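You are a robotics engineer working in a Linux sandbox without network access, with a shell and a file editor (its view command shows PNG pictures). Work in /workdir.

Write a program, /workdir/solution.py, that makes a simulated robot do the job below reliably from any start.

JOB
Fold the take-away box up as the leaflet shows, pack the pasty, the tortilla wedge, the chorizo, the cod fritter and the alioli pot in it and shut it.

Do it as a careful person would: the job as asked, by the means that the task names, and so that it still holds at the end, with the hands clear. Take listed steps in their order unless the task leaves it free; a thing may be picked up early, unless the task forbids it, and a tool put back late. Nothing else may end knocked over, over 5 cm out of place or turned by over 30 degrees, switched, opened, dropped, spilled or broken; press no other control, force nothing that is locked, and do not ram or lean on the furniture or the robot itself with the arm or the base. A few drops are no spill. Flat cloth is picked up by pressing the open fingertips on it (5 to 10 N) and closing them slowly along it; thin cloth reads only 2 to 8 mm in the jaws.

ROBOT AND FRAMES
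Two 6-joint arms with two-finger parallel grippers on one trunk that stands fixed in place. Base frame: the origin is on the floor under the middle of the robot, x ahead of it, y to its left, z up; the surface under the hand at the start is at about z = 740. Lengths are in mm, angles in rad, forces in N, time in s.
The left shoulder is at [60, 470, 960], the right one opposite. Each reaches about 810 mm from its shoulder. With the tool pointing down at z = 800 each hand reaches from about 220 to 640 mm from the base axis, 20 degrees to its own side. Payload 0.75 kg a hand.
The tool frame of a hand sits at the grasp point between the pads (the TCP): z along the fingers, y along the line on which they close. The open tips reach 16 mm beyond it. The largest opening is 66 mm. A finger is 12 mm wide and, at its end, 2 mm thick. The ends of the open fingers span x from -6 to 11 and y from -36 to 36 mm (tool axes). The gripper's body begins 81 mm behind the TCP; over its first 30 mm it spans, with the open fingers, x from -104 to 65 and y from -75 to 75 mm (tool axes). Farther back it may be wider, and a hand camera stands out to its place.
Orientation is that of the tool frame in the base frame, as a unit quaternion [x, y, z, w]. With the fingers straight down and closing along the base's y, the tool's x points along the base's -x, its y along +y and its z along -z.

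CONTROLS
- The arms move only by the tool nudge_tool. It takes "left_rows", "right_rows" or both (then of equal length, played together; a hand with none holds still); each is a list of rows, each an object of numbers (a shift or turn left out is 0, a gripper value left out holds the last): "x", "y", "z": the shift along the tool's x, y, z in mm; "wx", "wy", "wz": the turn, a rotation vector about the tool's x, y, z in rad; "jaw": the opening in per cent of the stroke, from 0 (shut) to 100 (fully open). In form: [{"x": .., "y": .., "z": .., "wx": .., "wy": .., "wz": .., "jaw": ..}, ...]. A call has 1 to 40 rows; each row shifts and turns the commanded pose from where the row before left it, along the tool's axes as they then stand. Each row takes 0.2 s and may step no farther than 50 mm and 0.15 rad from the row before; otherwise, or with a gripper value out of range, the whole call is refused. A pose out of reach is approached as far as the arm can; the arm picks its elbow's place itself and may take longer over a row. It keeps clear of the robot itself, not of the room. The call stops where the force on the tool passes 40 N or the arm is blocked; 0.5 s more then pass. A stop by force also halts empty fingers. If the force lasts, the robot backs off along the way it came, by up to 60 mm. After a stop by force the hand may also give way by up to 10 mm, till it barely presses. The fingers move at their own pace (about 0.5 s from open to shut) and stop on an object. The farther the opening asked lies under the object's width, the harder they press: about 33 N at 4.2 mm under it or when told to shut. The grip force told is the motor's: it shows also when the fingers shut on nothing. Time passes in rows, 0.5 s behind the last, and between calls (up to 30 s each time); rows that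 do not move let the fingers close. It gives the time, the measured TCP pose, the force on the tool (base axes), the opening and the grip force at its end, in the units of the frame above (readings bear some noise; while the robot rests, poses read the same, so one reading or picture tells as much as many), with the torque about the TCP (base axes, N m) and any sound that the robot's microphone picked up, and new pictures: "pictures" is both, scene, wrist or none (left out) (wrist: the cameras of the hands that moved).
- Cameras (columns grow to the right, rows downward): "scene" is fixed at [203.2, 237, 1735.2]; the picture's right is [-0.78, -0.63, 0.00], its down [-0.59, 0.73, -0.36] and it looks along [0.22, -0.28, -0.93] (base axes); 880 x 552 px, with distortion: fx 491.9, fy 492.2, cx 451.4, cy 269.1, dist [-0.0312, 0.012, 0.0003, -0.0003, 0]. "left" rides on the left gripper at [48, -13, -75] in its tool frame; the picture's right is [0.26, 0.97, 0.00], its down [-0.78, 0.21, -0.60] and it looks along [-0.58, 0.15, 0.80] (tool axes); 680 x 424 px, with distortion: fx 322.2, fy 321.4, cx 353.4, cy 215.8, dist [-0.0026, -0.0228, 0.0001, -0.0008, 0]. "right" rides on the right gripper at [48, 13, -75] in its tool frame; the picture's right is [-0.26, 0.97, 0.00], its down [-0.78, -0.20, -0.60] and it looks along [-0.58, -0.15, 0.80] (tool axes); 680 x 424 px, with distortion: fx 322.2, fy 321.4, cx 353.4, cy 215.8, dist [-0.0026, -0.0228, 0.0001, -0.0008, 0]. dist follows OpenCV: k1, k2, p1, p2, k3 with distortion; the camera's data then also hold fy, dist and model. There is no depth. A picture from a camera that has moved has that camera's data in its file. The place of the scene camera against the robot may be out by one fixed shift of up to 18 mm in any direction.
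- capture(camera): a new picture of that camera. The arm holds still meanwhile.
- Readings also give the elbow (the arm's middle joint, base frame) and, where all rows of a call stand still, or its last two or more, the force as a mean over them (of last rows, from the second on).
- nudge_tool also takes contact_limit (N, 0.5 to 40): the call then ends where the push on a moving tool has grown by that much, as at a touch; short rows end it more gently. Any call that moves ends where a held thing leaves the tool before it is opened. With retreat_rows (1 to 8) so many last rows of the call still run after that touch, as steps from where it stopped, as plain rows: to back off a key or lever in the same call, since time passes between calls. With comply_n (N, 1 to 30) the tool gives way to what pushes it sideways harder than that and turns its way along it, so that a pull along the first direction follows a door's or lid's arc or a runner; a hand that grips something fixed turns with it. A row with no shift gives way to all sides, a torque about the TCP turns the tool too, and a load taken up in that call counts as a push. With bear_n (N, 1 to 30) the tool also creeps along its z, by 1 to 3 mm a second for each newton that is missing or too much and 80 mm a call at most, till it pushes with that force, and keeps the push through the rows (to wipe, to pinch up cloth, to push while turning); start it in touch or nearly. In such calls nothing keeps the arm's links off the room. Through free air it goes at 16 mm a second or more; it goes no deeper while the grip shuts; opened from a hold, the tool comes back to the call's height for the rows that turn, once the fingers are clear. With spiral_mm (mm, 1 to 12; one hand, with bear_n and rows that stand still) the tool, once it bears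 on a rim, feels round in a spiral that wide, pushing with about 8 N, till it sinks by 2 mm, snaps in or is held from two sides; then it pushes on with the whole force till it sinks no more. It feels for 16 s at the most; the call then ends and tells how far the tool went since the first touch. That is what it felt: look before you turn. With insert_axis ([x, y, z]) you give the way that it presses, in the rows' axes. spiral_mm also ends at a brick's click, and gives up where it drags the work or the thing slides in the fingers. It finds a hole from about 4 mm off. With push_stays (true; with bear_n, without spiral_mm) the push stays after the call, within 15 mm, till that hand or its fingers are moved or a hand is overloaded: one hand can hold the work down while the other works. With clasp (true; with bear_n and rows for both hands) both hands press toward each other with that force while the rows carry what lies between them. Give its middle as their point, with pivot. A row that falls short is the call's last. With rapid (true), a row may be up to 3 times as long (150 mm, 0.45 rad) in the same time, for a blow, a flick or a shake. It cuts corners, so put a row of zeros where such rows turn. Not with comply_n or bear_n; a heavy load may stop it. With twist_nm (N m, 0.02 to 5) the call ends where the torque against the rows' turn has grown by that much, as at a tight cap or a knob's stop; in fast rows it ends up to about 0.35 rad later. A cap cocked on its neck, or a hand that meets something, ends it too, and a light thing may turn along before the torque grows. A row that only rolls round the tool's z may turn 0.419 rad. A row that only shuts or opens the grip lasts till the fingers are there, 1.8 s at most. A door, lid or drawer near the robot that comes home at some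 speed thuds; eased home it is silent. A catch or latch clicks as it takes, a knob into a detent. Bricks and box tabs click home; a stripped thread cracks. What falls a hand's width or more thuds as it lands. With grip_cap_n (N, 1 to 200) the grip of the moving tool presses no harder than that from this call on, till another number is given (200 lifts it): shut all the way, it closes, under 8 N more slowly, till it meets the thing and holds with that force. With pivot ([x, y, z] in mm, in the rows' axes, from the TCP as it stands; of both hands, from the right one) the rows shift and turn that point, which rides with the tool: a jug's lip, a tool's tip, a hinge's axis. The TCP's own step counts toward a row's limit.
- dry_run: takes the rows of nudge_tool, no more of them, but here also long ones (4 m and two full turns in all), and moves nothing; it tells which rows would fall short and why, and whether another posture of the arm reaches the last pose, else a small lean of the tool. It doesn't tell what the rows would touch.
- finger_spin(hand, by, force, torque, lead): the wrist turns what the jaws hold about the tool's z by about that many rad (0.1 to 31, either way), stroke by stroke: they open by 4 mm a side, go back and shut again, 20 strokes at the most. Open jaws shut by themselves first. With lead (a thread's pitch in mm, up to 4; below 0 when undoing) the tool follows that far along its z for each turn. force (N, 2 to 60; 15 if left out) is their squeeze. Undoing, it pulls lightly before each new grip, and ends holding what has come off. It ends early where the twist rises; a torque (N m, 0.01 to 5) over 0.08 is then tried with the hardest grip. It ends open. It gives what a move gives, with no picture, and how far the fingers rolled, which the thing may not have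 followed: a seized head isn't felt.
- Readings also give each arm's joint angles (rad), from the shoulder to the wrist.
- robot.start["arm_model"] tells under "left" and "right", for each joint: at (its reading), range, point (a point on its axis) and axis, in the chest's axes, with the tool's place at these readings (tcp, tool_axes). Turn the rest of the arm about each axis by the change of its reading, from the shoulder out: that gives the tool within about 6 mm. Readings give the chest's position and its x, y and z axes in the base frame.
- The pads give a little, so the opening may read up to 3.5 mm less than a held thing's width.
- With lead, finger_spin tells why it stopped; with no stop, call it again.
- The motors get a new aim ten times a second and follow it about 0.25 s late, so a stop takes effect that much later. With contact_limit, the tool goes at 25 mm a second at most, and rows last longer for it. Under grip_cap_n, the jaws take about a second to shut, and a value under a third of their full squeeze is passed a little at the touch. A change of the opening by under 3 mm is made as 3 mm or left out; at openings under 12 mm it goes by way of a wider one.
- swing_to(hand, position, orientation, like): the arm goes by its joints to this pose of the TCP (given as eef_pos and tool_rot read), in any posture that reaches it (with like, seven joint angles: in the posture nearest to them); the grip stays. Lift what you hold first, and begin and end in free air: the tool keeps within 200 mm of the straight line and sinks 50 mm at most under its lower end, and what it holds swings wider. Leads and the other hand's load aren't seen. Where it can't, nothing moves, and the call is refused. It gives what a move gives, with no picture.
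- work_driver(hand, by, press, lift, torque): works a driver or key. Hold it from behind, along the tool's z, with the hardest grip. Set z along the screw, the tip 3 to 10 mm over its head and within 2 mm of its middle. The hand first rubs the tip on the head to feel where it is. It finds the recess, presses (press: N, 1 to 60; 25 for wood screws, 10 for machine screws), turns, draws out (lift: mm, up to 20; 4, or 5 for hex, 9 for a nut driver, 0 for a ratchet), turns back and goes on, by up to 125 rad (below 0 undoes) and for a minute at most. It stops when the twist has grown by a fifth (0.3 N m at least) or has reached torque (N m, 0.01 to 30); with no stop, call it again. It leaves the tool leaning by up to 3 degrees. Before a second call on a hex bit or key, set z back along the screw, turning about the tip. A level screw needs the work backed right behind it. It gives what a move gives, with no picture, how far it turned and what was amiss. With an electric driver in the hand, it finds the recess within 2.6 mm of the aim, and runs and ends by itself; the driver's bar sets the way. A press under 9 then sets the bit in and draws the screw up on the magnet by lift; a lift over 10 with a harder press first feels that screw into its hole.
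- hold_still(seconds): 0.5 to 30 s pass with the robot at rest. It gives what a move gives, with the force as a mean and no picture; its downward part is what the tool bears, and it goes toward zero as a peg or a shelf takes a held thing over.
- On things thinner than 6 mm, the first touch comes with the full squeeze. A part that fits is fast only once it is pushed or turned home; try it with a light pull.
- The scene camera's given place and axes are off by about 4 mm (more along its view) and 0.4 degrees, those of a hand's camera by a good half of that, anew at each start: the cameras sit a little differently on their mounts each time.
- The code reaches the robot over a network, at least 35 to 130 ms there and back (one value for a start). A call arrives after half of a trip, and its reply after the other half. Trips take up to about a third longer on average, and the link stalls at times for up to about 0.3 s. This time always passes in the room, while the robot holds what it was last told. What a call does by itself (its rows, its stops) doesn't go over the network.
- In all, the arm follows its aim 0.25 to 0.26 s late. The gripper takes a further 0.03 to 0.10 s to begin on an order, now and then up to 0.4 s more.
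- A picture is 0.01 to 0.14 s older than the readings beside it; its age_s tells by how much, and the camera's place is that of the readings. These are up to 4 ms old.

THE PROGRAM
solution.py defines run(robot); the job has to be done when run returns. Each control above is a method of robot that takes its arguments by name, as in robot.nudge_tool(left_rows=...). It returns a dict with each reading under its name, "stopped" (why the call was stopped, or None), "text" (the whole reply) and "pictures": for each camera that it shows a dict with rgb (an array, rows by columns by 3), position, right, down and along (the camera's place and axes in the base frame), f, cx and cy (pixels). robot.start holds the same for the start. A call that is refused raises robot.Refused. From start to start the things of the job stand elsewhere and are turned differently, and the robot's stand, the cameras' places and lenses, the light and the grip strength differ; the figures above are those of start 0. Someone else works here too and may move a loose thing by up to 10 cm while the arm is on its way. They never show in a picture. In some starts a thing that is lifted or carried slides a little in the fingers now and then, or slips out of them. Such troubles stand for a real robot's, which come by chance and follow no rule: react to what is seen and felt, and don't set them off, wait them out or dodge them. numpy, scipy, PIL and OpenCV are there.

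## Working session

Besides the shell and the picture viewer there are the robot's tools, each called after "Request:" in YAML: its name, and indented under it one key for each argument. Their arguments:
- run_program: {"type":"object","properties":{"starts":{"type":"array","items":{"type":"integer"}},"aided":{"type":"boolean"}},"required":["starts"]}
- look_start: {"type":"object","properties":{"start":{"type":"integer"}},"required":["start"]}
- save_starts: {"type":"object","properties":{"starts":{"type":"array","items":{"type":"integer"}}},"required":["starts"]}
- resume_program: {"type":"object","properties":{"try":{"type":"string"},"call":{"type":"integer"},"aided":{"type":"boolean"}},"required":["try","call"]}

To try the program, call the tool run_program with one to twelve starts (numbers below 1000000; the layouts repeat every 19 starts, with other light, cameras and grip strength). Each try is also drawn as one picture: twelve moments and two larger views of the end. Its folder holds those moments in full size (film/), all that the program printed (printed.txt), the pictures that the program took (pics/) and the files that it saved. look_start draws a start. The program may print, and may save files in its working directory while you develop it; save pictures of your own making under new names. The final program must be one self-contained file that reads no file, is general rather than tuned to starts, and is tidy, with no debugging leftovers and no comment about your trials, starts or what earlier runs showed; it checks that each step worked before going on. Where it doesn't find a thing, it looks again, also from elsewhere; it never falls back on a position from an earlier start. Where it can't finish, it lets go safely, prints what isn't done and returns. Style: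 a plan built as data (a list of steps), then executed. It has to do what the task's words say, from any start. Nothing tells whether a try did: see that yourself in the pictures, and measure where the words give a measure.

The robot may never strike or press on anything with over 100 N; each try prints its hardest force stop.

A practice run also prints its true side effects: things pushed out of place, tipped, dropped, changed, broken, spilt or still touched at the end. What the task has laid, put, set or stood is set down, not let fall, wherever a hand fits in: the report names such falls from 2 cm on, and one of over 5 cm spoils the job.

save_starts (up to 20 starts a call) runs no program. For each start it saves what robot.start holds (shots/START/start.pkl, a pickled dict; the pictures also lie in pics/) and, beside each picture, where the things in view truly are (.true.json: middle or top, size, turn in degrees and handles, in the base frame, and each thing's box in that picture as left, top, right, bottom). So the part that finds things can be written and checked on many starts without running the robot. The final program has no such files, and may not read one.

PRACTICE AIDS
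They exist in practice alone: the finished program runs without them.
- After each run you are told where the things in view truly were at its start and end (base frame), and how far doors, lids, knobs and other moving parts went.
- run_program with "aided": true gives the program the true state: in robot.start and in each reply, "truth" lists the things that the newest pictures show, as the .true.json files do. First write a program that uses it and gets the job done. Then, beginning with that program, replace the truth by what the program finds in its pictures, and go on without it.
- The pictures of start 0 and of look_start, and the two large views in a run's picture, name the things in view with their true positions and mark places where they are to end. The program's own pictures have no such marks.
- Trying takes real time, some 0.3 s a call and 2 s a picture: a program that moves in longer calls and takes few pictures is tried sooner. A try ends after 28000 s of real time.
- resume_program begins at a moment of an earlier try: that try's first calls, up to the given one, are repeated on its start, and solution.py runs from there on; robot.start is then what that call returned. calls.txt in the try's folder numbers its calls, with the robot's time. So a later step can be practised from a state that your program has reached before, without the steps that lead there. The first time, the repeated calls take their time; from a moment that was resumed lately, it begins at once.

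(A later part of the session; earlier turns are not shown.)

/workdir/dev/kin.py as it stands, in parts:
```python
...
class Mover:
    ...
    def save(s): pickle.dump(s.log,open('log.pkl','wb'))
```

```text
truly, at the start (base frame, mm): take-away box middle [506.0, 265.0, 741.0], turned 179.0 degrees; pasty middle [378.0, -255.0, 754.0], turned -86.0 degrees; take-away box inside top [506.0, 263.0, 743.0], turned 179.0 degrees; tortilla wedge middle [440.0, -255.0, 757.0], turned -90.0 degrees; chorizo middle [502.0, -255.0, 756.0], turned -96.0 degrees; cod fritter middle [560.0, -255.0, 758.0], turned -82.0 degrees; alioli pot middle [622.0, -255.0, 759.0], turned -90.0 degrees; take-away box right back ear middle [383.0, 142.0, 741.0], turned to 0.0 degrees (shut 90.0, open 0.0); take-away box back wall middle [504.0, 139.0, 741.0], turned to -0.0 degrees (shut 90.0, open 0.0); take-away box right lid wing middle [391.0, 17.0, 741.0], turned to 0.0 degrees (shut 90.0, open 0.0); black order tray middle [500.0, -255.0, 746.0], turned -90.0 degrees; take-away box right side middle [385.0, 267.0, 741.0], turned to 0.0 degrees (shut 90.0, open 0.0); take-away box lid middle [502.0, 19.0, 741.0], turned to 0.0 degrees (shut 90.0, open 0.0); take-away box lid flap middle [500.0, -97.0, 741.0], turned to 0.0 degrees (shut 90.0, open 0.0); take-away box left back ear middle [624.0, 138.0, 741.0], turned to 0.0 degrees (shut 90.0, open 0.0); take-away box left lid wing middle [613.0, 13.0, 741.0], turned to 0.0 degrees (shut 90.0, open 0.0)
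truly, at the end (base frame, mm): take-away box middle [383.0, 20.0, 741.0], turned -1.0 degrees; take-away box inside top [383.0, 22.0, 743.0], turned -1.0 degrees; take-away box left side middle [286.0, 22.0, 766.0], turned to 89.5 degrees (shut 90.0, open 0.0); take-away box left lid wing middle [293.0, 26.0, 767.0], turned to 94.7 degrees (shut 90.0, open 0.0); take-away box lid middle [383.0, 27.0, 786.0], turned to 93.6 degrees (shut 90.0, open 0.0); take-away box back wall middle [385.0, 123.0, 766.0], turned to 88.3 degrees (shut 90.0, open 0.0); take-away box wall top middle [381.0, -78.0, 790.0], turned to 85.0 degrees (shut 90.0, open 0.0); take-away box lid flap middle [381.0, -70.0, 763.0], turned to 86.3 degrees (shut 90.0, open 0.0); take-away box inner wall middle [381.0, -74.0, 767.0], turned to 94.1 degrees (shut 90.0, open 0.0); take-away box front wall middle [381.0, -81.0, 766.0], turned to 89.4 degrees (shut 90.0, open 0.0); black order tray middle [500.0, -255.0, 746.0], turned -90.0 degrees; take-away box right lid wing middle [474.0, 23.0, 767.0], turned to 94.0 degrees (shut 90.0, open 0.0); take-away box right side middle [480.0, 19.0, 766.0], turned to 89.5 degrees (shut 90.0, open 0.0)
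truly, parts that move: take-away box right back ear turns from 90 (shut) to 0 (open) degrees: 0 at the start, -8.6 to 143.8 on the way, 90.6 at the end; take-away box back wall turns from 90 (shut) to 0 (open) degrees: -0 at the start, -0.1 to 90 on the way, 88.3 at the end; take-away box right lid wing turns from 90 (shut) to 0 (open) degrees: 0 at the start, 0 to 159.4 on the way, 94 at the end; take-away box right side turns from 90 (shut) to 0 (open) degrees: 0 at the start, 0 to 140 on the way, 89.5 at the end; take-away box lid turns from 90 (shut) to 0 (open) degrees: 0 at the start, 0 to 93.6 on the way, 93.6 at the end; take-away box lid flap turns from 90 (shut) to 0 (open) degrees: 0 at the start, -11.5 to 122.6 on the way, 86.3 at the end; take-away box left back ear turns from 90 (shut) to 0 (open) degrees: 0 at the start, -0.9 to 145.4 on the way, 90.6 at the end; take-away box left lid wing turns from 90 (shut) to 0 (open) degrees: 0 at the start, 0 to 160.6 on the way, 94.7 at the end
Trying to fold in the near back ear: stopped in row 15 (left hand): the arm was blocked; the commanded pose is now the measured one.
Trying to crease the front wall: the front stands at 10 degrees.
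Trying to crease the front wall: the front stands at 9 degrees.
The box is folded, packed and shut.

start 553: the program ran to its end; ended at 1141 s after 420 calls; force stops 0; side effects: none; picture: runs/144_start553/film.png
truly, at the start (base frame, mm): take-away box middle [540.0, 314.0, 741.0], turned 167.0 degrees; pasty middle [378.0, -205.0, 754.0], turned -86.0 degrees; take-away box inside top [539.0, 313.0, 743.0], turned 167.0 degrees; tortilla wedge middle [440.0, -205.0, 757.0], turned -90.0 degrees; chorizo middle [502.0, -205.0, 756.0], turned -96.0 degrees; cod fritter middle [560.0, -205.0, 758.0], turned -82.0 degrees; alioli pot middle [622.0, -205.0, 759.0], turned -90.0 degrees; take-away box right lid wing middle [375.0, 96.0, 741.0], turned to 0.0 degrees (shut 90.0, open 0.0); take-away box right back ear middle [394.0, 220.0, 741.0], turned to 0.0 degrees (shut 90.0, open 0.0); take-away box lid middle [484.0, 74.0, 741.0], turned to 0.0 degrees (shut 90.0, open 0.0); take-away box lid flap middle [457.0, -39.0, 741.0], turned to 0.0 degrees (shut 90.0, open 0.0); black order tray middle [500.0, -205.0, 746.0], turned -90.0 degrees; take-away box back wall middle [511.0, 192.0, 741.0], turned to -0.0 degrees (shut 90.0, open 0.0); take-away box left lid wing middle [591.0, 46.0, 741.0], turned to 0.0 degrees (shut 90.0, open 0.0); take-away box right side middle [422.0, 342.0, 741.0], turned to 0.0 degrees (shut 90.0, open 0.0); take-away box left back ear middle [628.0, 165.0, 741.0], turned to 0.0 degrees (shut 90.0, open 0.0)
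truly, at the end (base frame, mm): take-away box middle [379.0, 19.0, 741.0], turned -2.0 degrees; take-away box inside top [379.0, 21.0, 743.0], turned -2.0 degrees; take-away box lid middle [379.0, 26.0, 789.0], turned to 92.7 degrees (shut 90.0, open 0.0); take-away box left lid wing middle [286.0, 26.0, 771.0], turned to 89.1 degrees (shut 90.0, open 0.0); take-away box left side middle [282.0, 22.0, 766.0], turned to 89.5 degrees (shut 90.0, open 0.0); take-away box back wall middle [381.0, 122.0, 766.0], turned to 87.4 degrees (shut 90.0, open 0.0); take-away box wall top middle [376.0, -79.0, 790.0], turned to 80.7 degrees (shut 90.0, open 0.0); take-away box lid flap middle [376.0, -71.0, 770.0], turned to 87.0 degrees (shut 90.0, open 0.0); take-away box right lid wing middle [470.0, 20.0, 771.0], turned to 91.3 degrees (shut 90.0, open 0.0); take-away box inner wall middle [376.0, -76.0, 767.0], turned to 98.4 degrees (shut 90.0, open 0.0); take-away box right side middle [475.0, 16.0, 766.0], turned to 89.5 degrees (shut 90.0, open 0.0); take-away box front wall middle [376.0, -83.0, 766.0], turned to 89.5 degrees (shut 90.0, open 0.0); black order tray middle [506.0, -203.0, 746.0], turned -90.0 degrees
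truly, parts that move: take-away box right lid wing turns from 90 (shut) to 0 (open) degrees: 0 at the start, 0 to 158.9 on the way, 91.3 at the end; take-away box right back ear turns from 90 (shut) to 0 (open) degrees: 0 at the start, -8.7 to 149.7 on the way, 89.4 at the end; take-away box lid turns from 90 (shut) to 0 (open) degrees: 0 at the start, 0 to 92.7 on the way, 92.7 at the end; take-away box lid flap turns from 90 (shut) to 0 (open) degrees: 0 at the start, -8.6 to 136.4 on the way, 87 at the end; take-away box back wall turns from 90 (shut) to 0 (open) degrees: -0 at the start, -0.4 to 90.5 on the way, 87.4 at the end; take-away box left lid wing turns from 90 (shut) to 0 (open) degrees: 0 at the start, 0 to 158.4 on the way, 89.1 at the end; take-away box right side turns from 90 (shut) to 0 (open) degrees: 0 at the start, 0 to 140.1 on the way, 89.5 at the end; take-away box left back ear turns from 90 (shut) to 0 (open) degrees: 0 at the start, -1 to 146.8 on the way, 89.4 at the end
The box is folded, packed and shut.

start 554: the program ran to its end; ended at 1203 s after 450 calls; force stops 0; side effects: none; picture: runs/144_start554/film.png
truly, at the start (base frame, mm): take-away box middle [505.0, 277.0, 741.0], turned 177.0 degrees; pasty middle [378.0, -255.0, 754.0], turned -86.0 degrees; take-away box inside top [505.0, 275.0, 743.0], turned 177.0 degrees; tortilla wedge middle [440.0, -255.0, 757.0], turned -90.0 degrees; chorizo middle [502.0, -255.0, 756.0], turned -96.0 degrees; cod fritter middle [560.0, -255.0, 758.0], turned -82.0 degrees; alioli pot middle [622.0, -255.0, 759.0], turned -90.0 degrees; black order tray middle [500.0, -255.0, 746.0], turned -90.0 degrees; take-away box right back ear middle [379.0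, 157.0, 741.0], turned to 0.0 degrees (shut 90.0, open 0.0); take-away box right lid wing middle [383.0, 33.0, 741.0], turned to 0.0 degrees (shut 90.0, open 0.0); take-away box lid flap middle [489.0, -85.0, 741.0], turned to 0.0 degrees (shut 90.0, open 0.0); take-away box right side middle [384.0, 282.0, 741.0], turned to 0.0 degrees (shut 90.0, open 0.0); take-away box back wall middle [499.0, 151.0, 741.0], turned to -0.0 degrees (shut 90.0, open 0.0); take-away box lid middle [494.0, 31.0, 741.0], turned to 0.0 degrees (shut 90.0, open 0.0)
truly, at the end (base frame, mm): take-away box middle [375.0, 19.0, 741.0], turned -2.0 degrees; take-away box inside top [375.0, 20.0, 743.0], turned -2.0 degrees; take-away box lid middle [375.0, 26.0, 786.0], turned to 94.1 degrees (shut 90.0, open 0.0); take-away box left lid wing middle [285.0, 26.0, 767.0], turned to 94.5 degrees (shut 90.0, open 0.0); take-away box back wall middle [378.0, 121.0, 766.0], turned to 87.8 degrees (shut 90.0, open 0.0); take-away box left side middle [278.0, 22.0, 766.0], turned to 89.5 degrees (shut 90.0, open 0.0); black order tray middle [503.0, -255.0, 746.0], turned -90.0 degrees; take-away box wall top middle [372.0, -80.0, 790.0], turned to 84.7 degrees (shut 90.0, open 0.0); take-away box right lid wing middle [465.0, 20.0, 767.0], turned to 95.0 degrees (shut 90.0, open 0.0); take-away box inner wall middle [372.0, -76.0, 767.0], turned to 94.4 degrees (shut 90.0, open 0.0); take-away box lid flap middle [372.0, -71.0, 763.0], turned to 85.7 degrees (shut 90.0, open 0.0); take-away box right side middle [472.0, 16.0, 766.0], turned to 89.5 degrees (shut 90.0, open 0.0); take-away box front wall middle [372.0, -83.0, 766.0], turned to 89.4 degrees (shut 90.0, open 0.0); burger press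 plunger middle [660.0, -670.0, 1042.0], slid to -0.0 (shut 0.0, open 85.0)
truly, parts that move: take-away box right back ear turns from 90 (shut) to 0 (open) degrees: 0 at the start, -7.5 to 155.3 on the way, 89.4 at the end; take-away box right lid wing turns from 90 (shut) to 0 (open) degrees: 0 at the start, 0 to 160.8 on the way, 95 at the end; take-away box lid flap turns from 90 (shut) to 0 (open) degrees: 0 at the start, -10.6 to 136.3 on the way, 85.7 at the end; take-away box right side turns from 90 (shut) to 0 (open) degrees: 0 at the start, 0 to 139.5 on the way, 89.5 at the end; take-away box back wall turns from 90 (shut) to 0 (open) degrees: -0 at the start, -0.5 to 90.5 on the way, 87.8 at the end; take-away box lid turns from 90 (shut) to 0 (open) degrees: 0 at the start, 0 to 94.1 on the way, 94.1 at the end; take-away box wall top turns from 90 (shut) to 0 (open) degrees: -0 at the start, -0 to 125.9 on the way, 84.7 at the end; take-away box front wall turns from 90 (shut) to 0 (open) degrees: -0 at the start, -0.1 to 91.2 on the way, 89.4 at the end
Trying to pack the chorizo: stopped in row 5 (right hand): the held thing left the tool; the commanded pose is now the measured one.
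The box is folded, packed and shut.

start 555: the program ran to its end; ended at 1148 s after 420 calls; force stops 0; side effects: none; picture: runs/144_start555/film.png
truly, at the start (base frame, mm): take-away box middle [473.0, 336.0, 741.0], turned 178.0 degrees; pasty middle [328.0, -205.0, 754.0], turned -86.0 degrees; take-away box inside top [473.0, 334.0, 743.0], turned 178.0 degrees; tortilla wedge middle [390.0, -205.0, 757.0], turned -90.0 degrees; chorizo middle [452.0, -205.0, 756.0], turned -96.0 degrees; cod fritter middle [510.0, -205.0, 758.0], turned -82.0 degrees; alioli pot middle [572.0, -205.0, 759.0], turned -90.0 degrees; take-away box right back ear middle [347.0, 216.0, 741.0], turned to 0.0 degrees (shut 90.0, open 0.0); take-away box right lid wing middle [351.0, 91.0, 741.0], turned to 0.0 degrees (shut 90.0, open 0.0); take-away box back wall middle [467.0, 210.0, 741.0], turned to -0.0 degrees (shut 90.0, open 0.0); take-away box lid middle [462.0, 90.0, 741.0], turned to 0.0 degrees (shut 90.0, open 0.0); black order tray middle [450.0, -205.0, 746.0], turned -90.0 degrees; take-away box right side middle [352.0, 341.0, 741.0], turned to 0.0 degrees (shut 90.0, open 0.0); take-away box lid flap middle [457.0, -26.0, 741.0], turned to 0.0 degrees (shut 90.0, open 0.0); take-away box left back ear middle [588.0, 205.0, 741.0], turned to 0.0 degrees (shut 90.0, open 0.0); take-away box left lid wing middle [573.0, 82.0, 741.0], turned to 0.0 degrees (shut 90.0, open 0.0)
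truly, at the end (base frame, mm): take-away box inside top [378.0, 25.0, 743.0], turned -1.0 degrees; take-away box left lid wing middle [286.0, 29.0, 768.0], turned to 90.5 degrees (shut 90.0, open 0.0); take-away box left side middle [281.0, 25.0, 766.0], turned to 89.5 degrees (shut 90.0, open 0.0); take-away box lid middle [378.0, 30.0, 787.0], turned to 93.8 degrees (shut 90.0, open 0.0); take-away box back wall middle [380.0, 126.0, 766.0], turned to 87.5 degrees (shut 90.0, open 0.0); take-away box wall top middle [376.0, -75.0, 790.0], turned to 80.7 degrees (shut 90.0, open 0.0); take-away box inner wall middle [376.0, -72.0, 767.0], turned to 98.4 degrees (shut 90.0, open 0.0); take-away box front wall middle [376.0, -79.0, 766.0], turned to 89.5 degrees (shut 90.0, open 0.0); black order tray middle [450.0, -205.0, 746.0], turned -90.0 degrees; take-away box right side middle [475.0, 21.0, 766.0], turned to 89.5 degrees (shut 90.0, open 0.0); mince ball middle [585.0, -789.0, 893.0], turned -90.0 degrees
truly, parts that move: take-away box right back ear turns from 90 (shut) to 0 (open) degrees: 0 at the start, -8.9 to 150.9 on the way, 89.4 at the end; take-away box right lid wing turns from 90 (shut) to 0 (open) degrees: 0 at the start, 0 to 159.5 on the way, 94 at the end; take-away box back wall turns from 90 (shut) to 0 (open) degrees: -0 at the start, -0.5 to 90.5 on the way, 87.5 at the end; take-away box lid turns from 90 (shut) to 0 (open) degrees: 0 at the start, 0 to 93.8 on the way, 93.8 at the end; take-away box right side turns from 90 (shut) to 0 (open) degrees: 0 at the start, 0 to 140.2 on the way, 89.5 at the end; take-away box lid flap turns from 90 (shut) to 0 (open) degrees: 0 at the start, -9.9 to 135.8 on the way, 86 at the end; take-away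 box left back ear turns from 90 (shut) to 0 (open) degrees: 0 at the start, -0.9 to 144.6 on the way, 89.4 at the end; take-away box left lid wing turns from 90 (shut) to 0 (open) degrees: 0 at the start, 0 to 157.4 on the way, 90.5 at the end
The box is folded, packed and shut.

start 556: the program ran to its end; ended at 1161 s after 423 calls; force stops 0; side effects: none; picture: runs/144_start556/film.png
truly, at the start (base frame, mm): take-away box middle [429.0, 267.0, 741.0], turned -179.0 degrees; pasty middle [278.0, -255.0, 754.0], turned -86.0 degrees; take-away box inside top [429.0, 265.0, 743.0], turned -179.0 degrees; tortilla wedge middle [340.0, -255.0, 757.0], turned -90.0 degrees; chorizo middle [402.0, -255.0, 756.0], turned -96.0 degrees; cod fritter middle [460.0, -255.0, 758.0], turned -82.0 degrees; alioli pot middle [522.0, -255.0, 759.0], turned -90.0 degrees; take-away box right back ear middle [311.0, 139.0, 741.0], turned to 0.0 degrees (shut 90.0, open 0.0); black order tray middle [400.0, -255.0, 746.0], turned -90.0 degrees; take-away box right lid wing middle [323.0, 15.0, 741.0], turned to 0.0 degrees (shut 90.0, open 0.0); take-away box back wall middle [431.0, 141.0, 741.0], turned to -0.0 degrees (shut 90.0, open 0.0); take-away box lid middle [434.0, 21.0, 741.0], turned to 0.0 degrees (shut 90.0, open 0.0); take-away box lid flap middle [436.0, -95.0, 741.0], turned to 0.0 degrees (shut 90.0, open 0.0); take-away box right side middle [308.0, 265.0, 741.0], turned to 0.0 degrees (shut 90.0, open 0.0); take-away box left back ear middle [552.0, 144.0, 741.0], turned to 0.0 degrees (shut 90.0, open 0.0); take-away box left lid wing middle [544.0, 19.0, 741.0], turned to 0.0 degrees (shut 90.0, open 0.0)
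truly, at the end (base frame, mm): take-away box inside top [378.0, 23.0, 743.0], turned -2.0 degrees; take-away box left lid wing middle [286.0, 29.0, 767.0], turned to 89.2 degrees (shut 90.0, open 0.0); take-away box left side middle [282.0, 25.0, 766.0], turned to 89.5 degrees (shut 90.0, open 0.0); take-away box lid middle [378.0, 28.0, 786.0], turned to 94.1 degrees (shut 90.0, open 0.0); take-away box back wall middle [381.0, 124.0, 766.0], turned to 87.9 degrees (shut 90.0, open 0.0); black order tray middle [409.0, -252.0, 746.0], turned -90.0 degrees; take-away box wall top middle [375.0, -77.0, 790.0], turned to 80.8 degrees (shut 90.0, open 0.0); take-away box inner wall middle [375.0, -73.0, 767.0], turned to 98.3 degrees (shut 90.0, open 0.0); take-away box front wall middle [375.0, -80.0, 766.0], turned to 89.5 degrees (shut 90.0, open 0.0); take-away box right lid wing middle [471.0, 23.0, 767.0], turned to 87.8 degrees (shut 90.0, open 0.0); take-away box right side middle [475.0, 19.0, 766.0], turned to 89.5 degrees (shut 90.0, open 0.0)
truly, parts that move: take-away box right back ear turns from 90 (shut) to 0 (open) degrees: 0 at the start, -8.8 to 150.7 on the way, 89.9 at the end; take-away box right lid wing turns from 90 (shut) to 0 (open) degrees: 0 at the start, 0 to 156.5 on the way, 87.8 at the end; take-away box back wall turns from 90 (shut) to 0 (open) degrees: -0 at the start, -1.3 to 90.5 on the way, 87.9 at the end; take-away box lid turns from 90 (shut) to 0 (open) degrees: 0 at the start, 0 to 94.1 on the way, 94.1 at the end; take-away box lid flap turns from 90 (shut) to 0 (open) degrees: 0 at the start, -9.2 to 135.8 on the way, 85.7 at the end; take-away box right side turns from 90 (shut) to 0 (open) degrees: 0 at the start,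 0 to 140.1 on the way, 89.5 at the end; take-away box left back ear turns from 90 (shut) to 0 (open) degrees: 0 at the start, -1 to 143.2 on the way, 90.1 at the end; take-away box left lid wing turns from 90 (shut) to 0 (open) degrees: 0 at the start, 0 to 158.7 on the way, 89.2 at the end
The box is folded, packed and shut.

start 564: the program ran to its end; ended at 1211 s after 443 calls; force stops 0; side effects: none; picture: runs/144_start564/film.png
truly, at the start (base frame, mm): take-away box middle [492.0, 364.0, 741.0], turned -175.0 degrees; pasty middle [328.0, -155.0, 754.0], turned -86.0 degrees; take-away box inside top [492.0, 362.0, 743.0], turned -175.0 degrees; tortilla wedge middle [390.0, -155.0, 757.0], turned -90.0 degrees; chorizo middle [452.0, -155.0, 756.0], turned -96.0 degrees; cod fritter middle [510.0, -155.0, 758.0], turned -82.0 degrees; alioli pot middle [572.0, -155.0, 759.0], turned -90.0 degrees; take-away box right lid wing middle [402.0, 106.0, 741.0], turned to 0.0 degrees (shut 90.0, open 0.0); take-away box right back ear middle [382.0, 229.0, 741.0], turned to 0.0 degrees (shut 90.0, open 0.0); black order tray middle [450.0, -155.0, 746.0], turned -90.0 degrees; take-away box lid middle [512.0, 118.0, 741.0], turned to 0.0 degrees (shut 90.0, open 0.0); take-away box back wall middle [502.0, 238.0, 741.0], turned to -0.0 degrees (shut 90.0, open 0.0); take-away box right side middle [372.0, 354.0, 741.0], turned to 0.0 degrees (shut 90.0, open 0.0); take-away box lid flap middle [522.0, 3.0, 741.0], turned to 0.0 degrees (shut 90.0, open 0.0); take-away box left lid wing middle [623.0, 124.0, 741.0], turned to 0.0 degrees (shut 90.0, open 0.0); take-away box left back ear middle [622.0, 249.0, 741.0], turned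 to 0.0 degrees (shut 90.0, open 0.0)
truly, at the end (base frame, mm): take-away box middle [375.0, 26.0, 741.0], turned -2.0 degrees; take-away box inside top [376.0, 27.0, 743.0], turned -2.0 degrees; take-away box left lid wing middle [285.0, 32.0, 769.0], turned to 94.4 degrees (shut 90.0, open 0.0); take-away box left side middle [279.0, 28.0, 766.0], turned to 89.4 degrees (shut 90.0, open 0.0); take-away box lid middle [376.0, 33.0, 788.0], turned to 93.3 degrees (shut 90.0, open 0.0); take-away box back wall middle [378.0, 128.0, 766.0], turned to 87.4 degrees (shut 90.0, open 0.0); take-away box wall top middle [373.0, -73.0, 790.0], turned to 80.7 degrees (shut 90.0, open 0.0); take-away box lid flap middle [373.0, -65.0, 767.0], turned to 86.4 degrees (shut 90.0, open 0.0); take-away box inner wall middle [373.0, -69.0, 767.0], turned to 98.3 degrees (shut 90.0, open 0.0); take-away box front wall middle [372.0, -76.0, 766.0], turned to 89.5 degrees (shut 90.0, open 0.0); take-away box right lid wing middle [467.0, 27.0, 769.0], turned to 91.5 degrees (shut 90.0, open 0.0); take-away box right side middle [472.0, 23.0, 766.0], turned to 89.5 degrees (shut 90.0, open 0.0); black order tray middle [449.0, -155.0, 746.0], turned -90.0 degrees; mince ball middle [585.0, -739.0, 893.0], turned -90.0 degrees; side plate middle [605.0, -765.0, 874.0], turned -90.0 degrees
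truly, parts that move: take-away box right lid wing turns from 90 (shut) to 0 (open) degrees: 0 at the start, 0 to 159.1 on the way, 91.5 at the end; take-away box right back ear turns from 90 (shut) to 0 (open) degrees: 0 at the start, -7.4 to 155.1 on the way, 89.4 at the end; take-away box lid turns from 90 (shut) to 0 (open) degrees: 0 at the start, 0 to 93.3 on the way, 93.3 at the end; take-away box back wall turns from 90 (shut) to 0 (open) degrees: -0 at the start, -0.1 to 90.5 on the way, 87.4 at the end; take-away box right side turns from 90 (shut) to 0 (open) degrees: 0 at the start, 0 to 139.4 on the way, 89.5 at the end; take-away box lid flap turns from 90 (shut) to 0 (open) degrees: 0 at the start, -11.7 to 136.7 on the way, 86.4 at the end; take-away box left lid wing turns from 90 (shut) to 0 (open) degrees: 0 at the start, 0 to 159.8 on the way, 94.4 at the end; take-away box left back ear turns from 90 (shut) to 0 (open) degrees: 0 at the start, -0.9 to 148.3 on the way, 89.4 at the end
Trying to pack the chorizo: the chorizo is no longer under the hand.
The box is folded, packed and shut.
```

```bash
cd /workdir; md5sum solution.py sol_final_i.py runs/144_start546/solution.py runs/144_start564/solution.py
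python3 - <<'E'
import glob
from PIL import Image, ImageDraw
runs=sorted(glob.glob('runs/144_start*'))
def sheet(pick,name,size):
    w,h=size; im=Image.new('RGB',(w*4,h*3))
    for k,r in enumerate(runs):
        f=pick(r); t=Image.open(f).convert('RGB').resize(size); ImageDraw.Draw(t).text((4,4),r[-3:]+' '+f.split('/')[-1],fill=(255,255,0)); im.paste(t,(k%4*w,k//4*h))
    im.save(name)
sheet(lambda r:sorted(glob.glob(r+'/pics/*_right.png'))[-1],'/tmp/packed144.png',(480,300))
sheet(lambda r:sorted(glob.glob(r+'/pics/*_left.png'))[-1],'/tmp/end144.png',(480,300))
E
```

```text
d1728e989e2c47cf11846a85b32e21f8  solution.py
d1728e989e2c47cf11846a85b32e21f8  sol_final_i.py
d1728e989e2c47cf11846a85b32e21f8  runs/144_start546/solution.py
d1728e989e2c47cf11846a85b32e21f8  runs/144_start564/solution.py
```

View /tmp/packed144.png

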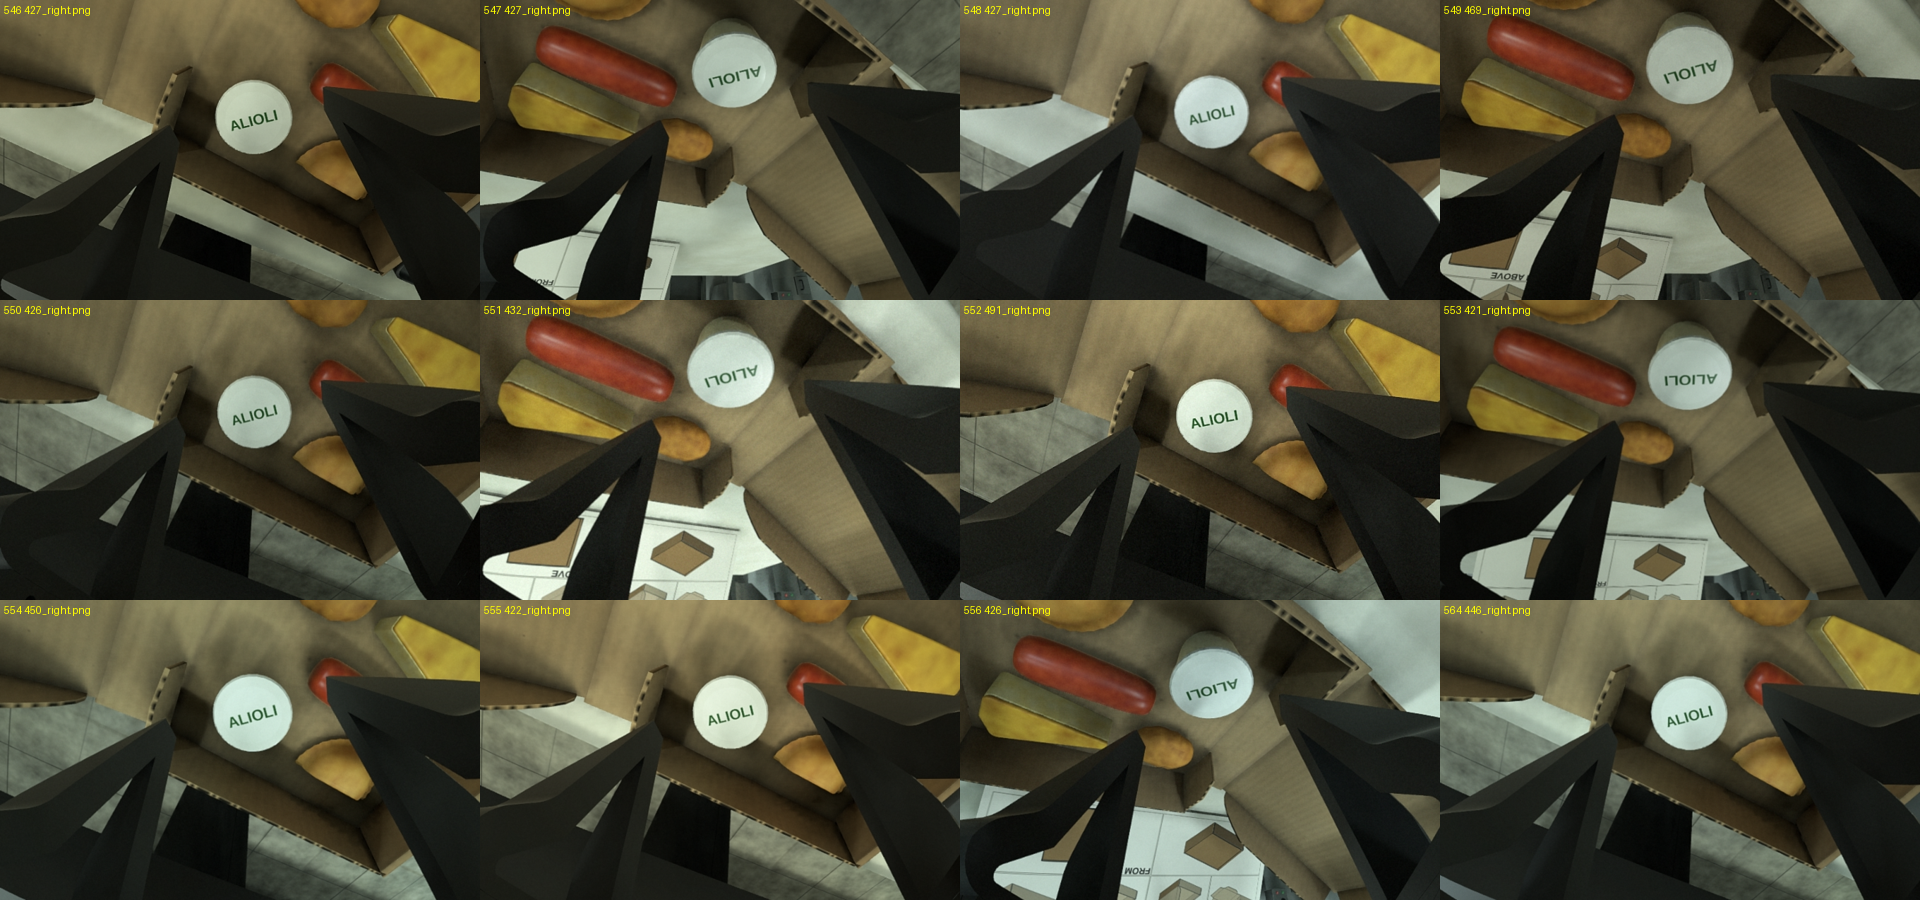

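View /tmp/end144.png

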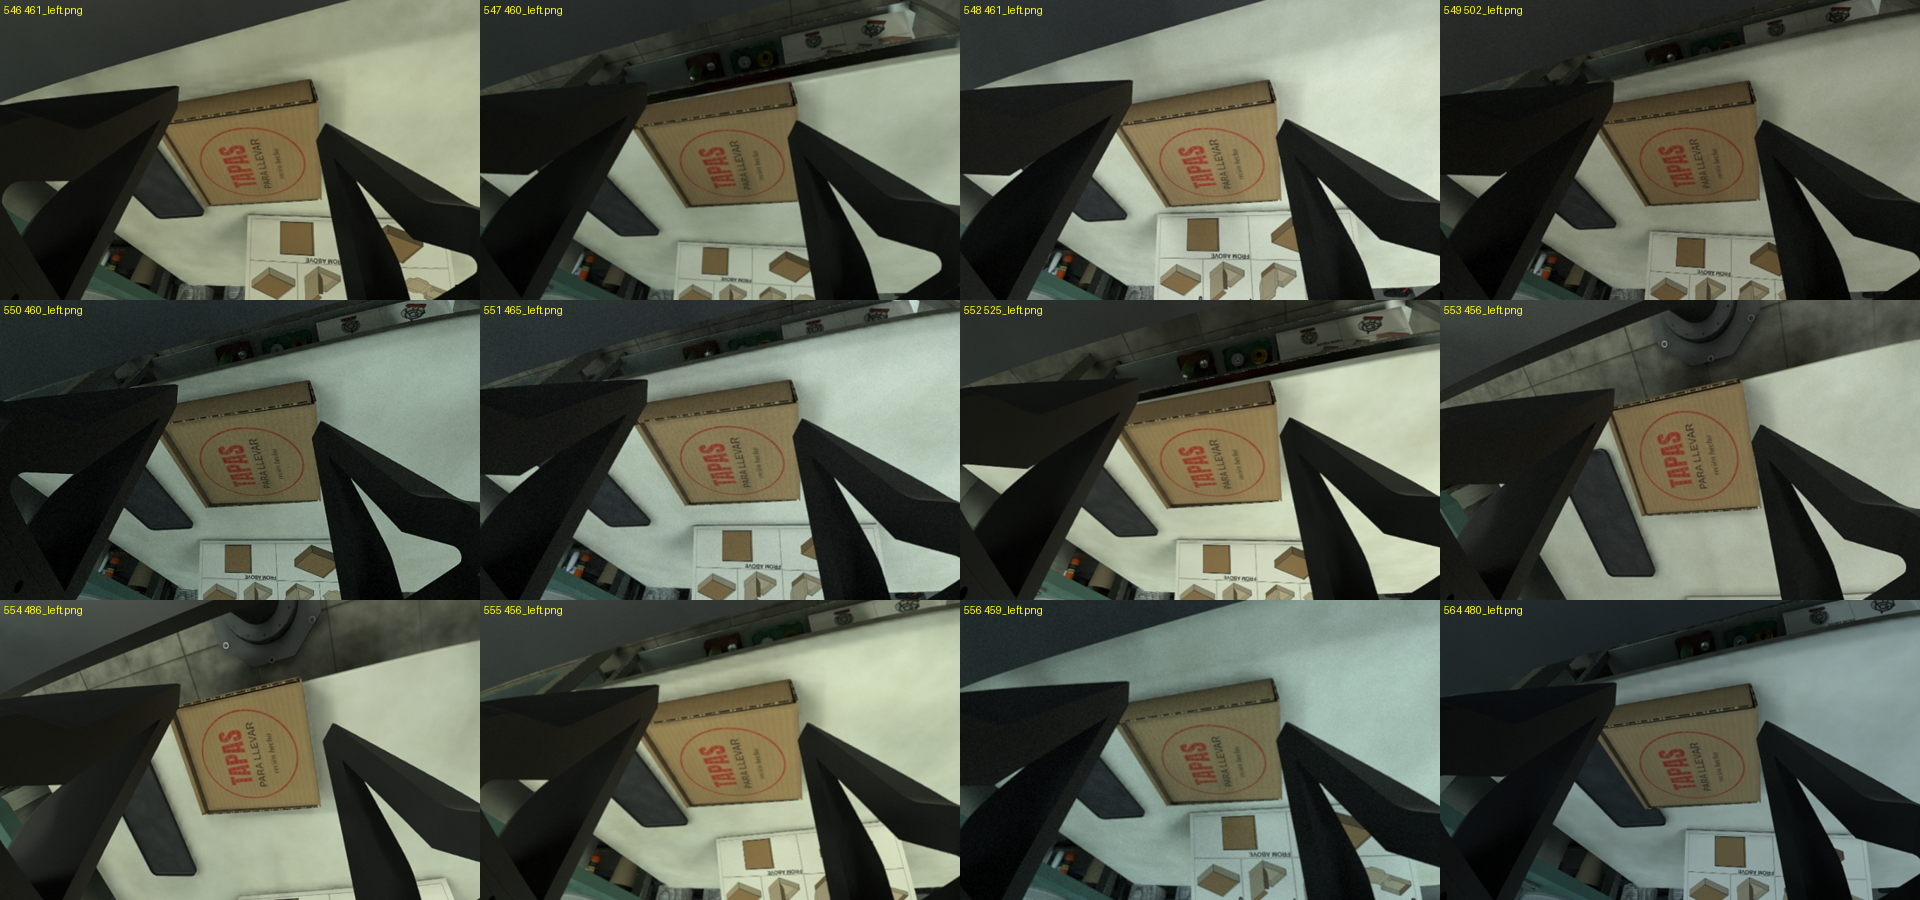

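```bash
cd /workdir; grep -n -i "blocked\|left the tool" runs/144_start552/calls.txt runs/144_start554/calls.txt | cut -c1-260
```

```text
(no output)
```

Request:
run_program:
  starts: [773,557,558,559,560,561,562,563,565,566,583]
  aided: false

```text
start 773: the program ran to its end; ended at 1124 s after 416 calls; force stops 0; side effects: none; picture: runs/145_start773/film.png
truly, at the start (base frame, mm): take-away box middle [492.0, 364.0, 741.0], turned -175.0 degrees; pasty middle [328.0, -155.0, 754.0], turned -86.0 degrees; take-away box inside top [492.0, 362.0, 743.0], turned -175.0 degrees; tortilla wedge middle [390.0, -155.0, 757.0], turned -90.0 degrees; chorizo middle [452.0, -155.0, 756.0], turned -96.0 degrees; cod fritter middle [510.0, -155.0, 758.0], turned -82.0 degrees; alioli pot middle [572.0, -155.0, 759.0], turned -90.0 degrees; take-away box right back ear middle [382.0, 229.0, 741.0], turned to 0.0 degrees (shut 90.0, open 0.0); take-away box right lid wing middle [402.0, 106.0, 741.0], turned to 0.0 degrees (shut 90.0, open 0.0); mince ball middle [585.0, -739.0, 893.0], turned -90.0 degrees; take-away box back wall middle [502.0, 238.0, 741.0], turned to -0.0 degrees (shut 90.0, open 0.0); burger press plunger middle [610.0, -570.0, 1042.0], slid to -0.0 (shut 0.0, open 85.0); take-away box right side middle [372.0, 354.0, 741.0], turned to 0.0 degrees (shut 90.0, open 0.0); fork drawer middle [419.0, -753.0, 736.0], slid to 0.0 (shut 0.0, open 352.0); take-away box lid middle [512.0, 118.0, 741.0], turned to 0.0 degrees (shut 90.0, open 0.0); side plate middle [605.0, -765.0, 874.0], turned -90.0 degrees
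truly, at the end (base frame, mm): take-away box left lid wing middle [283.0, 36.0, 771.0], turned to 94.6 degrees (shut 90.0, open 0.0); take-away box left side middle [277.0, 32.0, 766.0], turned to 89.5 degrees (shut 90.0, open 0.0); take-away box lid middle [374.0, 35.0, 790.0], turned to 92.2 degrees (shut 90.0, open 0.0); take-away box back wall middle [378.0, 131.0, 766.0], turned to 87.3 degrees (shut 90.0, open 0.0); burger press plunger middle [610.0, -570.0, 1042.0], slid to -0.0 (shut 0.0, open 85.0); take-away box wall top middle [369.0, -70.0, 790.0], turned to 81.1 degrees (shut 90.0, open 0.0); take-away box lid flap middle [369.0, -62.0, 771.0], turned to 87.3 degrees (shut 90.0, open 0.0); take-away box inner wall middle [369.0, -67.0, 767.0], turned to 98.0 degrees (shut 90.0, open 0.0); take-away box front wall middle [369.0, -74.0, 766.0], turned to 89.5 degrees (shut 90.0, open 0.0); take-away box right side middle [470.0, 24.0, 766.0], turned to 89.5 degrees (shut 90.0, open 0.0); black order tray middle [451.0, -155.0, 746.0], turned -90.0 degrees; mince ball middle [585.0, -739.0, 893.0], turned -90.0 degrees; fork drawer middle [419.0, -753.0, 736.0], slid to 0.0 (shut 0.0, open 352.0); side plate middle [605.0, -765.0, 874.0], turned -90.0 degrees
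truly, parts that move: take-away box right back ear turns from 90 (shut) to 0 (open) degrees: 0 at the start, -8.7 to 147.5 on the way, 89.4 at the end; take-away box right lid wing turns from 90 (shut) to 0 (open) degrees: 0 at the start, 0 to 158.6 on the way, 91 at the end; take-away box back wall turns from 90 (shut) to 0 (open) degrees: -0 at the start, -0.3 to 90.5 on the way, 87.3 at the end; burger press plunger slides from 0 (shut) to 85 (open) mm: -0 at the start, -0 to -0 on the way, -0 at the end; take-away box right side turns from 90 (shut) to 0 (open) degrees: 0 at the start, 0 to 140.1 on the way, 89.5 at the end; fork drawer slides from 0 (shut) to 352 (open) mm: 0 at the start, 0 to 0 on the way, 0 at the end; take-away box lid turns from 90 (shut) to 0 (open) degrees: 0 at the start, 0 to 92.2 on the way, 92.2 at the end; take-away box wall top turns from 90 (shut) to 0 (open) degrees: -0 at the start, -0 to 128.2 on the way, 81.1 at the end
The box is folded, packed and shut.

start 557: the program ran to its end; ended at 1187 s after 436 calls; force stops 0; side effects: none; picture: runs/145_start557/film.png
truly, at the start (base frame, mm): take-away box middle [506.0, 285.0, 741.0], turned 178.0 degrees; pasty middle [378.0, -255.0, 754.0], turned -86.0 degrees; take-away box inside top [506.0, 284.0, 743.0], turned 178.0 degrees; tortilla wedge middle [440.0, -255.0, 757.0], turned -90.0 degrees; chorizo middle [502.0, -255.0, 756.0], turned -96.0 degrees; cod fritter middle [560.0, -255.0, 758.0], turned -82.0 degrees; alioli pot middle [622.0, -255.0, 759.0], turned -90.0 degrees; take-away box right lid wing middle [387.0, 40.0, 741.0], turned to 0.0 degrees (shut 90.0, open 0.0); take-away box right back ear middle [381.0, 164.0,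 741.0], turned to 0.0 degrees (shut 90.0, open 0.0); take-away box lid middle [497.0, 39.0, 741.0], turned to 0.0 degrees (shut 90.0, open 0.0); black order tray middle [500.0, -255.0, 746.0], turned -90.0 degrees; take-away box lid flap middle [494.0, -77.0, 741.0], turned to 0.0 degrees (shut 90.0, open 0.0); take-away box back wall middle [502.0, 160.0, 741.0], turned to -0.0 degrees (shut 90.0, open 0.0); take-away box right side middle [385.0, 290.0, 741.0], turned to 0.0 degrees (shut 90.0, open 0.0); take-away box left lid wing middle [608.0, 32.0, 741.0], turned to 0.0 degrees (shut 90.0, open 0.0); take-away box left back ear middle [622.0, 156.0, 741.0], turned to 0.0 degrees (shut 90.0, open 0.0)
truly, at the end (base frame, mm): take-away box middle [377.0, 14.0, 741.0], turned -2.0 degrees; take-away box inside top [377.0, 15.0, 743.0], turned -2.0 degrees; take-away box left lid wing middle [286.0, 21.0, 770.0], turned to 91.5 degrees (shut 90.0, open 0.0); take-away box left side middle [280.0, 17.0, 766.0], turned to 89.5 degrees (shut 90.0, open 0.0); take-away box lid middle [377.0, 21.0, 788.0], turned to 93.2 degrees (shut 90.0, open 0.0); take-away box back wall middle [381.0, 116.0, 766.0], turned to 87.4 degrees (shut 90.0, open 0.0); take-away box wall top middle [373.0, -85.0, 790.0], turned to 81.4 degrees (shut 90.0, open 0.0); take-away box lid flap middle [373.0, -77.0, 768.0], turned to 86.5 degrees (shut 90.0, open 0.0); take-away box inner wall middle [373.0, -81.0, 767.0], turned to 97.6 degrees (shut 90.0, open 0.0); take-away box front wall middle [373.0, -88.0, 766.0], turned to 89.5 degrees (shut 90.0, open 0.0); black order tray middle [497.0, -255.0, 746.0], turned -90.0 degrees; take-away box right lid wing middle [468.0, 14.0,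 770.0], turned to 91.9 degrees (shut 90.0, open 0.0); take-away box right side middle [473.0, 10.0, 766.0], turned to 89.5 degrees (shut 90.0, open 0.0); burger press plunger middle [660.0, -670.0, 1042.0], slid to -0.0 (shut 0.0, open 85.0)
truly, parts that move: take-away box right lid wing turns from 90 (shut) to 0 (open) degrees: 0 at the start, 0 to 161.7 on the way, 91.9 at the end; take-away box right back ear turns from 90 (shut) to 0 (open) degrees: 0 at the start, -7.4 to 154.8 on the way, 89.4 at the end; take-away box lid turns from 90 (shut) to 0 (open) degrees: 0 at the start, 0 to 93.2 on the way, 93.2 at the end; take-away box lid flap turns from 90 (shut) to 0 (open) degrees: 0 at the start, -9.6 to 136.6 on the way, 86.5 at the end; take-away box back wall turns from 90 (shut) to 0 (open) degrees: -0 at the start, -0.4 to 90.5 on the way, 87.4 at the end; take-away box right side turns from 90 (shut) to 0 (open) degrees: 0 at the start, 0 to 139.5 on the way, 89.5 at the end; take-away box left lid wing turns from 90 (shut) to 0 (open) degrees: 0 at the start, 0 to 159.7 on the way, 91.5 at the end; take-away box left back ear turns from 90 (shut) to 0 (open) degrees: 0 at the start, -1 to 144 on the way, 89.4 at the end
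Trying to pack the alioli pot: the alioli pot is no longer there.
The box is folded, packed and shut.

start 558: the program ran to its end; ended at 1188 s after 425 calls; force stops 0; side effects: none; picture: runs/145_start558/film.png
truly, at the start (base frame, mm): take-away box middle [505.0, 225.0, 741.0], turned 166.0 degrees; pasty middle [328.0, -305.0, 754.0], turned -86.0 degrees; take-away box inside top [504.0, 224.0, 743.0], turned 166.0 degrees; tortilla wedge middle [390.0, -305.0, 757.0], turned -90.0 degrees; chorizo middle [452.0, -305.0, 756.0], turned -96.0 degrees; cod fritter middle [510.0, -305.0, 758.0], turned -82.0 degrees; alioli pot middle [572.0, -305.0, 759.0], turned -90.0 degrees; take-away box right lid wing middle [335.0, 11.0, 741.0], turned to 0.0 degrees (shut 90.0, open 0.0); take-away box lid middle [443.0, -13.0, 741.0], turned to 0.0 degrees (shut 90.0, open 0.0); take-away box right back ear middle [357.0, 134.0, 741.0], turned to 0.0 degrees (shut 90.0, open 0.0); take-away box back wall middle [473.0, 104.0, 741.0], turned to -0.0 degrees (shut 90.0, open 0.0); take-away box lid flap middle [414.0, -125.0, 741.0], turned to 0.0 degrees (shut 90.0, open 0.0); black order tray middle [450.0, -305.0, 746.0], turned -90.0 degrees; take-away box left lid wing middle [550.0, -44.0, 741.0], turned to 0.0 degrees (shut 90.0, open 0.0); take-away box right side middle [388.0, 255.0, 741.0], turned to 0.0 degrees (shut 90.0, open 0.0); take-away box left back ear middle [590.0, 74.0, 741.0], turned to 0.0 degrees (shut 90.0, open 0.0)
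truly, at the end (base frame, mm): take-away box middle [367.0, 21.0, 741.0], turned -2.0 degrees; take-away box inside top [367.0, 23.0, 743.0], turned -2.0 degrees; take-away box left lid wing middle [277.0, 28.0, 770.0], turned to 94.8 degrees (shut 90.0, open 0.0); take-away box left side middle [270.0, 24.0, 766.0], turned to 89.5 degrees (shut 90.0, open 0.0); take-away box lid middle [367.0, 28.0, 789.0], turned to 92.9 degrees (shut 90.0, open 0.0); take-away box back wall middle [370.0, 124.0, 766.0], turned to 87.4 degrees (shut 90.0, open 0.0); black order tray middle [449.0, -305.0, 746.0], turned -90.0 degrees; take-away box wall top middle [364.0, -77.0, 790.0], turned to 80.7 degrees (shut 90.0, open 0.0); take-away box inner wall middle [364.0, -73.0, 767.0], turned to 98.4 degrees (shut 90.0, open 0.0); take-away box front wall middle [364.0, -81.0, 766.0], turned to 89.5 degrees (shut 90.0, open 0.0); take-away box right side middle [464.0, 18.0, 766.0], turned to 89.5 degrees (shut 90.0, open 0.0)
truly, parts that move: take-away box right lid wing turns from 90 (shut) to 0 (open) degrees: 0 at the start, 0 to 158.2 on the way, 93.6 at the end; take-away box lid turns from 90 (shut) to 0 (open) degrees: 0 at the start, 0 to 92.9 on the way, 92.9 at the end; take-away box right back ear turns from 90 (shut) to 0 (open) degrees: 0 at the start, -7.7 to 152.6 on the way, 89.4 at the end; take-away box back wall turns from 90 (shut) to 0 (open) degrees: -0 at the start, -0.2 to 90.5 on the way, 87.4 at the end; take-away box lid flap turns from 90 (shut) to 0 (open) degrees: 0 at the start, -9.1 to 136 on the way, 86.7 at the end; take-away box left lid wing turns from 90 (shut) to 0 (open) degrees: 0 at the start, 0 to 160.5 on the way, 94.8 at the end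; take-away box right side turns from 90 (shut) to 0 (open) degrees: 0 at the start, 0 to 139.6 on the way, 89.5 at the end; take-away box left back ear turns from 90 (shut) to 0 (open) degrees: 0 at the start, -1 to 147.4 on the way, 89.4 at the end
The box is folded, packed and shut.

start 559: the program ran to its end; ended at 1189 s after 442 calls; force stops 0; side effects: none; picture: runs/145_start559/film.png
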